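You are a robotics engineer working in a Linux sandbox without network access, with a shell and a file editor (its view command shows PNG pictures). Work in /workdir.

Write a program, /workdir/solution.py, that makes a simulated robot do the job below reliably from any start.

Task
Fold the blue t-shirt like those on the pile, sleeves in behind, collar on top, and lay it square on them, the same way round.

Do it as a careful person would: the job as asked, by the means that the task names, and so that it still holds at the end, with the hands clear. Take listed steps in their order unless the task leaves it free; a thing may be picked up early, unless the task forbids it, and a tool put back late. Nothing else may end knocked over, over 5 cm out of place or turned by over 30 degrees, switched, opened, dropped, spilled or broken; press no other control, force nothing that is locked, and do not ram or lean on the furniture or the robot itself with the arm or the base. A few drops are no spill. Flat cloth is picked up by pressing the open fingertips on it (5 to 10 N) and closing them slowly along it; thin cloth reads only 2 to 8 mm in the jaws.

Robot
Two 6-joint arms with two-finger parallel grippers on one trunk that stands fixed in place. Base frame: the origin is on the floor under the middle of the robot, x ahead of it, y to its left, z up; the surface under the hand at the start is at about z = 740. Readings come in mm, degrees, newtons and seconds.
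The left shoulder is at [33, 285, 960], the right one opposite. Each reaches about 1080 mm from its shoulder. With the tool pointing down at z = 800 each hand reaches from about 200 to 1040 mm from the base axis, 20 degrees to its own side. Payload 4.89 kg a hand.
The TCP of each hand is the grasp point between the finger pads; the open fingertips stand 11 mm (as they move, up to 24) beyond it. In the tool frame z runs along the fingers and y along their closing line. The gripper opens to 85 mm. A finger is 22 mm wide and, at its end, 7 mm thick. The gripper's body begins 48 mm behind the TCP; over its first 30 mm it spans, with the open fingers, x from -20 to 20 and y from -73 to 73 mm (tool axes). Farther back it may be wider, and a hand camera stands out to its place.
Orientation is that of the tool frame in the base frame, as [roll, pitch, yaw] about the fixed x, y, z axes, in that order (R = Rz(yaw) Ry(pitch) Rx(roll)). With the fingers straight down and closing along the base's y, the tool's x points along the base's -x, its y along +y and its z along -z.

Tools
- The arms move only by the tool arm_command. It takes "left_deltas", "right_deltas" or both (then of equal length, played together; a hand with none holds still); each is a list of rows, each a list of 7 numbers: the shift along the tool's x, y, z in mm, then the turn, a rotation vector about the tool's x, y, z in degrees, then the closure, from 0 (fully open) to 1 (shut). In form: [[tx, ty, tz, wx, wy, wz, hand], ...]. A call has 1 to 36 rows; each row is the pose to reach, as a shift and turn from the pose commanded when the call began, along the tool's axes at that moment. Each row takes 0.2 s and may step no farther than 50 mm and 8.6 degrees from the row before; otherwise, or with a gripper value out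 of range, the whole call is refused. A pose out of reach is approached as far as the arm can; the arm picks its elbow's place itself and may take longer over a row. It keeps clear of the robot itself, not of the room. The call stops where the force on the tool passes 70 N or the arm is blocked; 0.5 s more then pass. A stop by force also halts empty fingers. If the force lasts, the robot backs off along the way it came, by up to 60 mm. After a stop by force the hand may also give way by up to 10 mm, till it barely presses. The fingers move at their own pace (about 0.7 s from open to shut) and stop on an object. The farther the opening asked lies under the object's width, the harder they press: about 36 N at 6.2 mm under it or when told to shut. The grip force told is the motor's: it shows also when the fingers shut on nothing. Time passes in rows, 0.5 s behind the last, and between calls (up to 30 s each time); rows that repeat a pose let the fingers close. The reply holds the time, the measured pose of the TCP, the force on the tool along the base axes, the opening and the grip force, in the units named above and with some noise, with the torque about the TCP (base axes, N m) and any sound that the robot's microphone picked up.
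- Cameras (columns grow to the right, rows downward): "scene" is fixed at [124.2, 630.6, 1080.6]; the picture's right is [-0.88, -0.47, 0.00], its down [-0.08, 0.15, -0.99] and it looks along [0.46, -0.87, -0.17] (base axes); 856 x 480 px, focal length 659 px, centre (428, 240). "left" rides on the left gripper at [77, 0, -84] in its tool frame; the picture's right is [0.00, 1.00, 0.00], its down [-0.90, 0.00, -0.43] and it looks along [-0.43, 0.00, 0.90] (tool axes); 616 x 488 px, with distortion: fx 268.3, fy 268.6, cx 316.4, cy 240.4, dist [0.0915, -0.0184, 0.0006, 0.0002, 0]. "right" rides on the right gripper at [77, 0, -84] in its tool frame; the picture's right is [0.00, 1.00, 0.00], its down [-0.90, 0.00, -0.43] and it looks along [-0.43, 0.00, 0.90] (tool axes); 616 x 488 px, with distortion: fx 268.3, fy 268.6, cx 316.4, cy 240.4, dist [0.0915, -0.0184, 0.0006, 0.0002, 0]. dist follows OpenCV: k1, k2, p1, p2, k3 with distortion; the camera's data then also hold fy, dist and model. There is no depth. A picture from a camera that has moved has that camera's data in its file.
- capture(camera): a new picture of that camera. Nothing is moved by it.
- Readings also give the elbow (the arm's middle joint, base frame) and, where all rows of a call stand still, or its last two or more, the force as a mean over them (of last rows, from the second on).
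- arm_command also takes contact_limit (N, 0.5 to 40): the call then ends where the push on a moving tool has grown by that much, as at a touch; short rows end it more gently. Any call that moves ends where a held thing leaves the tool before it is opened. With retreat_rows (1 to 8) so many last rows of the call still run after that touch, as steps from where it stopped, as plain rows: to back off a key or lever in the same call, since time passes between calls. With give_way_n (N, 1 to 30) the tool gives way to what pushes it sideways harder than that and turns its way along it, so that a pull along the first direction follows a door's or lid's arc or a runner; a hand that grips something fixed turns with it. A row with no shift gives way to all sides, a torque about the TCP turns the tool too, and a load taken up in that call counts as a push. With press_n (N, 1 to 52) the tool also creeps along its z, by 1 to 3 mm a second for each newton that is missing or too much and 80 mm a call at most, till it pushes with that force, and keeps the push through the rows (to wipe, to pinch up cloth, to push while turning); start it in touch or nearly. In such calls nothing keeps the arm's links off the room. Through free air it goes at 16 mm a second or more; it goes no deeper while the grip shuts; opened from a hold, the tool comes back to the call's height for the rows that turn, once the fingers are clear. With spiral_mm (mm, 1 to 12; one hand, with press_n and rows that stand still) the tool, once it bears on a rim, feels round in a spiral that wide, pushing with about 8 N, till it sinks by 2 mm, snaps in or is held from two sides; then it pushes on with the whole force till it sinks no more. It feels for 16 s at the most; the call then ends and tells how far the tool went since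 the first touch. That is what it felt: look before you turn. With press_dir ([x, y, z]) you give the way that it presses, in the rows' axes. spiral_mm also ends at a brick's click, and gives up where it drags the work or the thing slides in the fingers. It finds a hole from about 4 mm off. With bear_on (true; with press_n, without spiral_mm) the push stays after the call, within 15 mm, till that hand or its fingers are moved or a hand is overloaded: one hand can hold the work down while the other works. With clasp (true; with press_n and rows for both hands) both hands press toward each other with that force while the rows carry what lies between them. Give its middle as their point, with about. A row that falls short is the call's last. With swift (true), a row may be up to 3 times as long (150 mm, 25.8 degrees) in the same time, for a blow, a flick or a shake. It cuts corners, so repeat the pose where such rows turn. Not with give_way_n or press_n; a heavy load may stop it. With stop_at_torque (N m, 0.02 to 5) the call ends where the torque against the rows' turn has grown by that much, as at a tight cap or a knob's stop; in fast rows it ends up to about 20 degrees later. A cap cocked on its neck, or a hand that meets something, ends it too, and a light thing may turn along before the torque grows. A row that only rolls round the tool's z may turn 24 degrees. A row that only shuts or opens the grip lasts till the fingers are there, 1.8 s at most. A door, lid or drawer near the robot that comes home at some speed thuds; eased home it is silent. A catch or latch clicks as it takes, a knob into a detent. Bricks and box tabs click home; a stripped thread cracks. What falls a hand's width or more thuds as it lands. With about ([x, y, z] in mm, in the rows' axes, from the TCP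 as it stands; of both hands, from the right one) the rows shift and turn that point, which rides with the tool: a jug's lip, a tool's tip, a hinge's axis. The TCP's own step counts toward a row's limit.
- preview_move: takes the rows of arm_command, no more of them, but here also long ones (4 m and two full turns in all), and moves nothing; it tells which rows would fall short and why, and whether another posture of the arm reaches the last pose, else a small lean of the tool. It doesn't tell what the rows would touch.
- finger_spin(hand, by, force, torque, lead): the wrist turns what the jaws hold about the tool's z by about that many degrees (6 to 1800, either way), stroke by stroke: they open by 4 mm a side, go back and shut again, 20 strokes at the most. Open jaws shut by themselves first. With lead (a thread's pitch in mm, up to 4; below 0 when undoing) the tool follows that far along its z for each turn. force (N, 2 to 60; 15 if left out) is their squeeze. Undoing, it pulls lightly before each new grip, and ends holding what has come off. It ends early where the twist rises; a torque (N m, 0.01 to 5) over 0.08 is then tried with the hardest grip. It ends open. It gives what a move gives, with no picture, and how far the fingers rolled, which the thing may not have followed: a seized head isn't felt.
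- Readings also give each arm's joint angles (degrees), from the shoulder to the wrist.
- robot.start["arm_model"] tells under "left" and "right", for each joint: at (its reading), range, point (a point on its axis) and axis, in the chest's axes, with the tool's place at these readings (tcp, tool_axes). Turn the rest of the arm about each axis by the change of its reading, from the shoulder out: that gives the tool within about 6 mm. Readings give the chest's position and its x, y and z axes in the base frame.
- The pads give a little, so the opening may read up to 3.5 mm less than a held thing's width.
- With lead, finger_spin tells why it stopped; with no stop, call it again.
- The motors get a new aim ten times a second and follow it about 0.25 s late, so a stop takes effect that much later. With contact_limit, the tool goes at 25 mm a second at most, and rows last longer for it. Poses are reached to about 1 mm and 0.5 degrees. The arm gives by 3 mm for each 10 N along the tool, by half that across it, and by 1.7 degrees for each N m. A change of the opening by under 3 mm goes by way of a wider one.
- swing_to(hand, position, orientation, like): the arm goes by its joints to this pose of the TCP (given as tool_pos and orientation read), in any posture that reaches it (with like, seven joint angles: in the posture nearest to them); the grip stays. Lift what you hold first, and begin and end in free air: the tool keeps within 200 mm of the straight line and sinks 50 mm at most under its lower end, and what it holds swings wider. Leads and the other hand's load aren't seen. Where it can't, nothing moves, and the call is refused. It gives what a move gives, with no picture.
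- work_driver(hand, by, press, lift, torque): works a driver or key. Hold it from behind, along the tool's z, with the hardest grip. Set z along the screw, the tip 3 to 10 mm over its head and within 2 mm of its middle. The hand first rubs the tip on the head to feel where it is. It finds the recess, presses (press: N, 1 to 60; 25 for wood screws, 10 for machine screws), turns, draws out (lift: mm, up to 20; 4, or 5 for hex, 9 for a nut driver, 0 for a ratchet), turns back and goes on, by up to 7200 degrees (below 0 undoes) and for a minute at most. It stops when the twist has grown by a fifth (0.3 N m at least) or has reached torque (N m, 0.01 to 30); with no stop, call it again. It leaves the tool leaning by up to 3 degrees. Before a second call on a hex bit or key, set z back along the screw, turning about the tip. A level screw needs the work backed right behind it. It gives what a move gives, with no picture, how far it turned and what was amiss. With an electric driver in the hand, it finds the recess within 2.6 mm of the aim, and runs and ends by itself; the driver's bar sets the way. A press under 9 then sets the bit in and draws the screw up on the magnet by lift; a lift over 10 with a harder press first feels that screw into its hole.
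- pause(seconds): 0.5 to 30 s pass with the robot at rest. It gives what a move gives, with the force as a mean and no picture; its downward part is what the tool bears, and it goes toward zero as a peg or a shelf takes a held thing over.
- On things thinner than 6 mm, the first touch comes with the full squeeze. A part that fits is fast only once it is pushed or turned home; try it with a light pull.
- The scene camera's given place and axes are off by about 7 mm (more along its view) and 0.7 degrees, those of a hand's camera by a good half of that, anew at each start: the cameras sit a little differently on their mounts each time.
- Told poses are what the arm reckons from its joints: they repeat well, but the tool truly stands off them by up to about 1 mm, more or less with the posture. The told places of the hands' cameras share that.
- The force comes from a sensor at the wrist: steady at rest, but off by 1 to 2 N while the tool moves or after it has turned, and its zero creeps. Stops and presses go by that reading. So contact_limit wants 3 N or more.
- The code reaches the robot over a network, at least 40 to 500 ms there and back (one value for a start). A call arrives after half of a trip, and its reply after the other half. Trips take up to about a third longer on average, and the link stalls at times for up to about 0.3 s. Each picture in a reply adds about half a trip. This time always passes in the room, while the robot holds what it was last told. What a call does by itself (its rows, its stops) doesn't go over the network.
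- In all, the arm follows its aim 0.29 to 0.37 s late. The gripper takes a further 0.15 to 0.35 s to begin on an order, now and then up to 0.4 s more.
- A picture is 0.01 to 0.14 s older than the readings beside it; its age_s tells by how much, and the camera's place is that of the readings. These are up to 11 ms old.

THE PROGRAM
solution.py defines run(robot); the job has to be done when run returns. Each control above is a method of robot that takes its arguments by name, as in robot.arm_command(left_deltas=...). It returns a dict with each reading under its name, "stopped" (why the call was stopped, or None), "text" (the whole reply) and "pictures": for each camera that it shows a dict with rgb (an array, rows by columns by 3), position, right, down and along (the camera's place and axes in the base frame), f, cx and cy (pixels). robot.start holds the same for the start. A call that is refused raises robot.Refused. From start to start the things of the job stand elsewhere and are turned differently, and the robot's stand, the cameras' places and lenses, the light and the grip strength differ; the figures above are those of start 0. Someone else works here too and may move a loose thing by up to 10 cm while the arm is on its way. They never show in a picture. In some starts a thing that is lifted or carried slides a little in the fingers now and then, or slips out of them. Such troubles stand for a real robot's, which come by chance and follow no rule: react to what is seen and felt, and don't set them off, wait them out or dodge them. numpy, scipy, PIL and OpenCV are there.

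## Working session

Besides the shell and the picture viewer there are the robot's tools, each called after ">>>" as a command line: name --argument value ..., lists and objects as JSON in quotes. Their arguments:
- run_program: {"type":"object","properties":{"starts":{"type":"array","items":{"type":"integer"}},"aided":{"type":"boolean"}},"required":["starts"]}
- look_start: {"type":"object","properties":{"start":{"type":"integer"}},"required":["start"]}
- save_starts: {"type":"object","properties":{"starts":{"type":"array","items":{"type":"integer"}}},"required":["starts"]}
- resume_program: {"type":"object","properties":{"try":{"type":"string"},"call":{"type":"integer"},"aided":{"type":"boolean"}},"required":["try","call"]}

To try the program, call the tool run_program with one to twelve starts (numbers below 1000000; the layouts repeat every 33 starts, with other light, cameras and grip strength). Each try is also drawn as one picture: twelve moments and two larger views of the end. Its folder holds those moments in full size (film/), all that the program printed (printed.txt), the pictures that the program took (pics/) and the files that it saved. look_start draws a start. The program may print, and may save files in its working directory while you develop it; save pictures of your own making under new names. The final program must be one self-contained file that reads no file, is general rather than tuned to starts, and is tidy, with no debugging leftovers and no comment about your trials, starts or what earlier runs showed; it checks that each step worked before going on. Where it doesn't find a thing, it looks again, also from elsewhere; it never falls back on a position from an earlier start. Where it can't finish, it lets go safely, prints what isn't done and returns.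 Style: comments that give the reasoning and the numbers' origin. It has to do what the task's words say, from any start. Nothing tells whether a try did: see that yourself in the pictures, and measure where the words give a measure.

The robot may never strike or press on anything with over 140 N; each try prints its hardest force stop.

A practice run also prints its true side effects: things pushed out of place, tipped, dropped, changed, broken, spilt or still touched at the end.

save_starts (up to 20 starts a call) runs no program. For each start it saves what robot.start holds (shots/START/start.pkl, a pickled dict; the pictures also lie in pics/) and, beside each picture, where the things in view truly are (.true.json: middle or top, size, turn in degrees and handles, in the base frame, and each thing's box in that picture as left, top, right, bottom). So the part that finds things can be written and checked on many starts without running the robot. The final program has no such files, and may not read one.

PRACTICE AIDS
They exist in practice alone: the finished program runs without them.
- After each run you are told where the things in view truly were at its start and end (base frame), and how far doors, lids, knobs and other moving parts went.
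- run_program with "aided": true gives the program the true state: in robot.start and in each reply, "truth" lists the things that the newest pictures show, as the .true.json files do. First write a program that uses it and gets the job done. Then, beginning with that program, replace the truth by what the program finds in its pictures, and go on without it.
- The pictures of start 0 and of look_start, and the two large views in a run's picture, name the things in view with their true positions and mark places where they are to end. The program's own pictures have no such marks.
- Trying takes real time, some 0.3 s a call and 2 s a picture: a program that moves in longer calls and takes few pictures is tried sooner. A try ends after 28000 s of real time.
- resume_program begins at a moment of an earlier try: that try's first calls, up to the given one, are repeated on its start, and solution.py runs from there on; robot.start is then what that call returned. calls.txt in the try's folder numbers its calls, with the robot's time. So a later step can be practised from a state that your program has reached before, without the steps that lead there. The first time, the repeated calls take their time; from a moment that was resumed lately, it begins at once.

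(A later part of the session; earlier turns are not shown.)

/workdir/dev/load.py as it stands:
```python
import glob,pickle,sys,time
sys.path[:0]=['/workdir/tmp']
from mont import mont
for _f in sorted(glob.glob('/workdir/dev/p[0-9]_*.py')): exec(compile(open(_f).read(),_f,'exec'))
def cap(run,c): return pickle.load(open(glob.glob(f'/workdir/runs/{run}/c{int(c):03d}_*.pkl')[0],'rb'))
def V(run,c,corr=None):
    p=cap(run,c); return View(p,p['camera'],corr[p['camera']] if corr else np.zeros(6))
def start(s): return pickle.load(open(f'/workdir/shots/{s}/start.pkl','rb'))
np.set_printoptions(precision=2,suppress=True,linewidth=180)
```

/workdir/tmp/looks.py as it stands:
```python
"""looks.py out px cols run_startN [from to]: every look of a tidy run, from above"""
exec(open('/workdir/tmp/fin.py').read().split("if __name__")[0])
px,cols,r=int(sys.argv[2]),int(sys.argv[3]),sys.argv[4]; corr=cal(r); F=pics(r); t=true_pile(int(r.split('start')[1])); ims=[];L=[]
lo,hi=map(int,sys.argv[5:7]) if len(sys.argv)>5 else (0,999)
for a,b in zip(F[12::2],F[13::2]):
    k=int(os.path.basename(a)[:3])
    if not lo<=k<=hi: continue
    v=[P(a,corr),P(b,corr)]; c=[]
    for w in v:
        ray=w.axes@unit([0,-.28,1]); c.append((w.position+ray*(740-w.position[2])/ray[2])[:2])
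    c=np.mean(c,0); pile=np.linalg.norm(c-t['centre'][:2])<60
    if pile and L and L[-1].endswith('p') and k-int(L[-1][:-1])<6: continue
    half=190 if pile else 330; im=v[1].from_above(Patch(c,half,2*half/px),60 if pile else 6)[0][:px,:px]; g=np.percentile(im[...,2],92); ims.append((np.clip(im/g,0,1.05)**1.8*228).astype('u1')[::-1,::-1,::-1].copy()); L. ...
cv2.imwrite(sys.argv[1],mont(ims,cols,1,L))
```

```bash
cd /workdir/tmp; rm -f a.png b.png; python3 fin.py a.png 300 6 0,1 047_start795 048_start{796..801} 048_start{803..806}; python3 looks.py b.png 170 11 048_start802; cmp ../solution.py ../runs/048_start806/solution.py && echo same
```

```text
795 size [170. 223.] edges off [-14.  -5. -14.   8.] ang -0.9 h 97
796 size [188. 221.] edges off [ 3. -1. -7. -3.] ang 1.7 h 91
797 size [178. 223.] edges off [ -4.  -6. -13.   6.] ang 1.1 h 94
798 size [182. 222.] edges off [-3. -3. -4.  1.] ang -3.0 h 91
799 size [183. 227.] edges off [ 1. -7. -5.  3.] ang -0.1 h 94
800 size [189. 230.] edges off [-3.  5. -3.  3.] ang 1.6 h 94
801 size [195. 226.] edges off [ 4.  2. -6.  2.] ang -0.5 h 91
803 size [191. 222.] edges off [ 7. -4. -6.  1.] ang 3.4 h 91
804 size [201. 227.] edges off [ 7.  6. -5.  4.] ang 1.2 h 85
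805 size [193. 235.] edges off [ 6.  3. -5. 10.] ang 4.0 h 91
806 size [187. 222.] edges off [-3.  1. -8.  1.] ang -0.5 h 97
same
```

View /workdir/tmp/a.png

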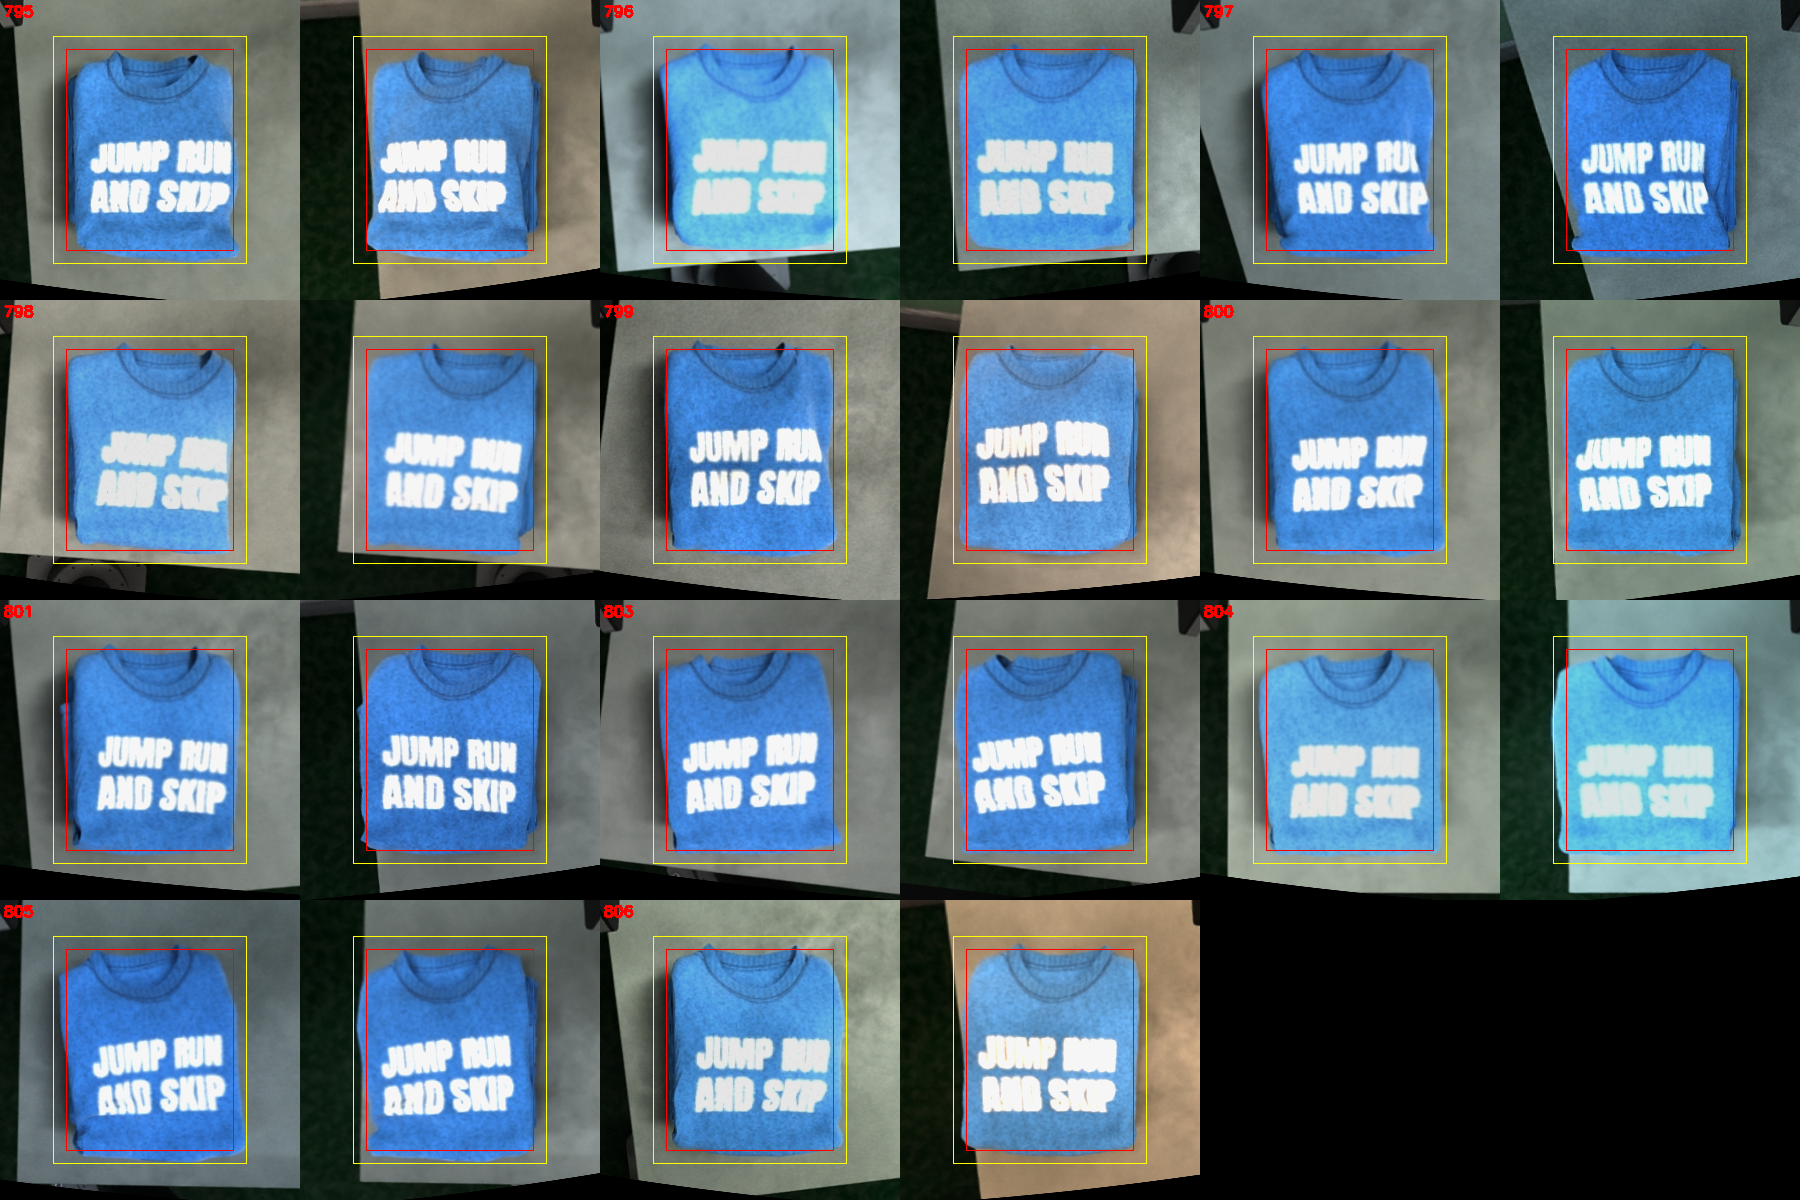

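View /workdir/tmp/b.png

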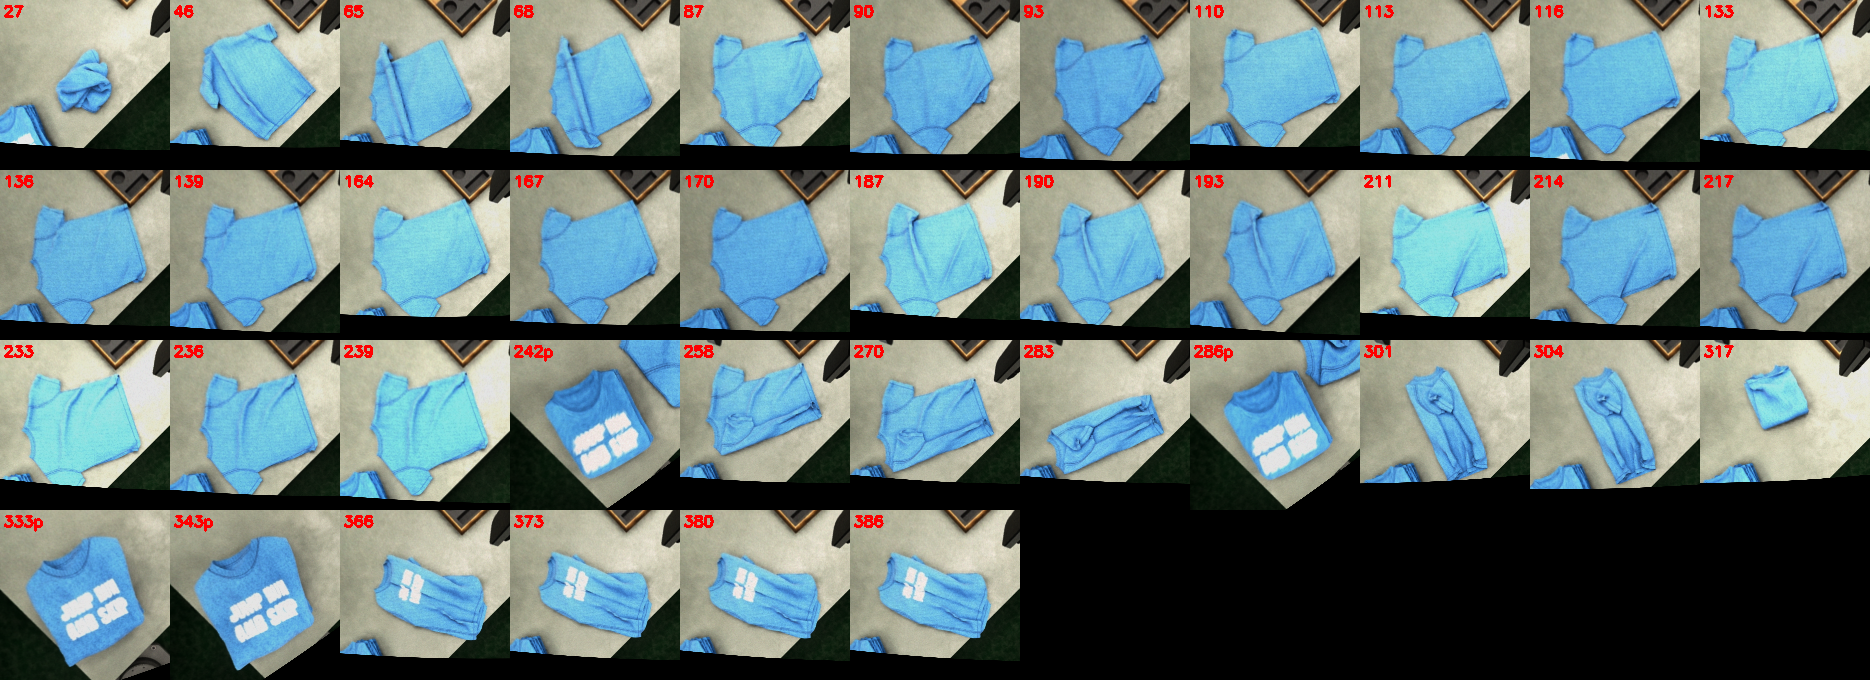

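```bash
cd /workdir; cmp solution.py runs/044_start705/solution.py && cmp solution.py runs/048_start806/solution.py && echo "identical to the tested file"; grep -n -i -E "open\(|pickle|truth|imwrite|trial|layout|earlier|debug|TODO|import (os|sys|time)" solution.py; grep -n "print(" solution.py; awk 'length>120' solution.py | wc -l; python3 -c "import solution; print(callable(solution.run))"; grep -l -i "slip" runs/04[4578]_start*/printed.txt; grep -l Setback runs/04[4578]_start*/printed.txt
```

```text
identical to the tested file
1642:                print(f"Setback: {trouble}.")
1653:    print("Not done: " + "; ".join(faults) + "." if faults else "The shirt lies folded on the pile.")
0
True
runs/044_start713/printed.txt
runs/044_start715/printed.txt
runs/044_start716/printed.txt
runs/045_start722/printed.txt
runs/045_start728/printed.txt
runs/048_start796/printed.txt
runs/048_start802/printed.txt
runs/048_start806/printed.txt
```

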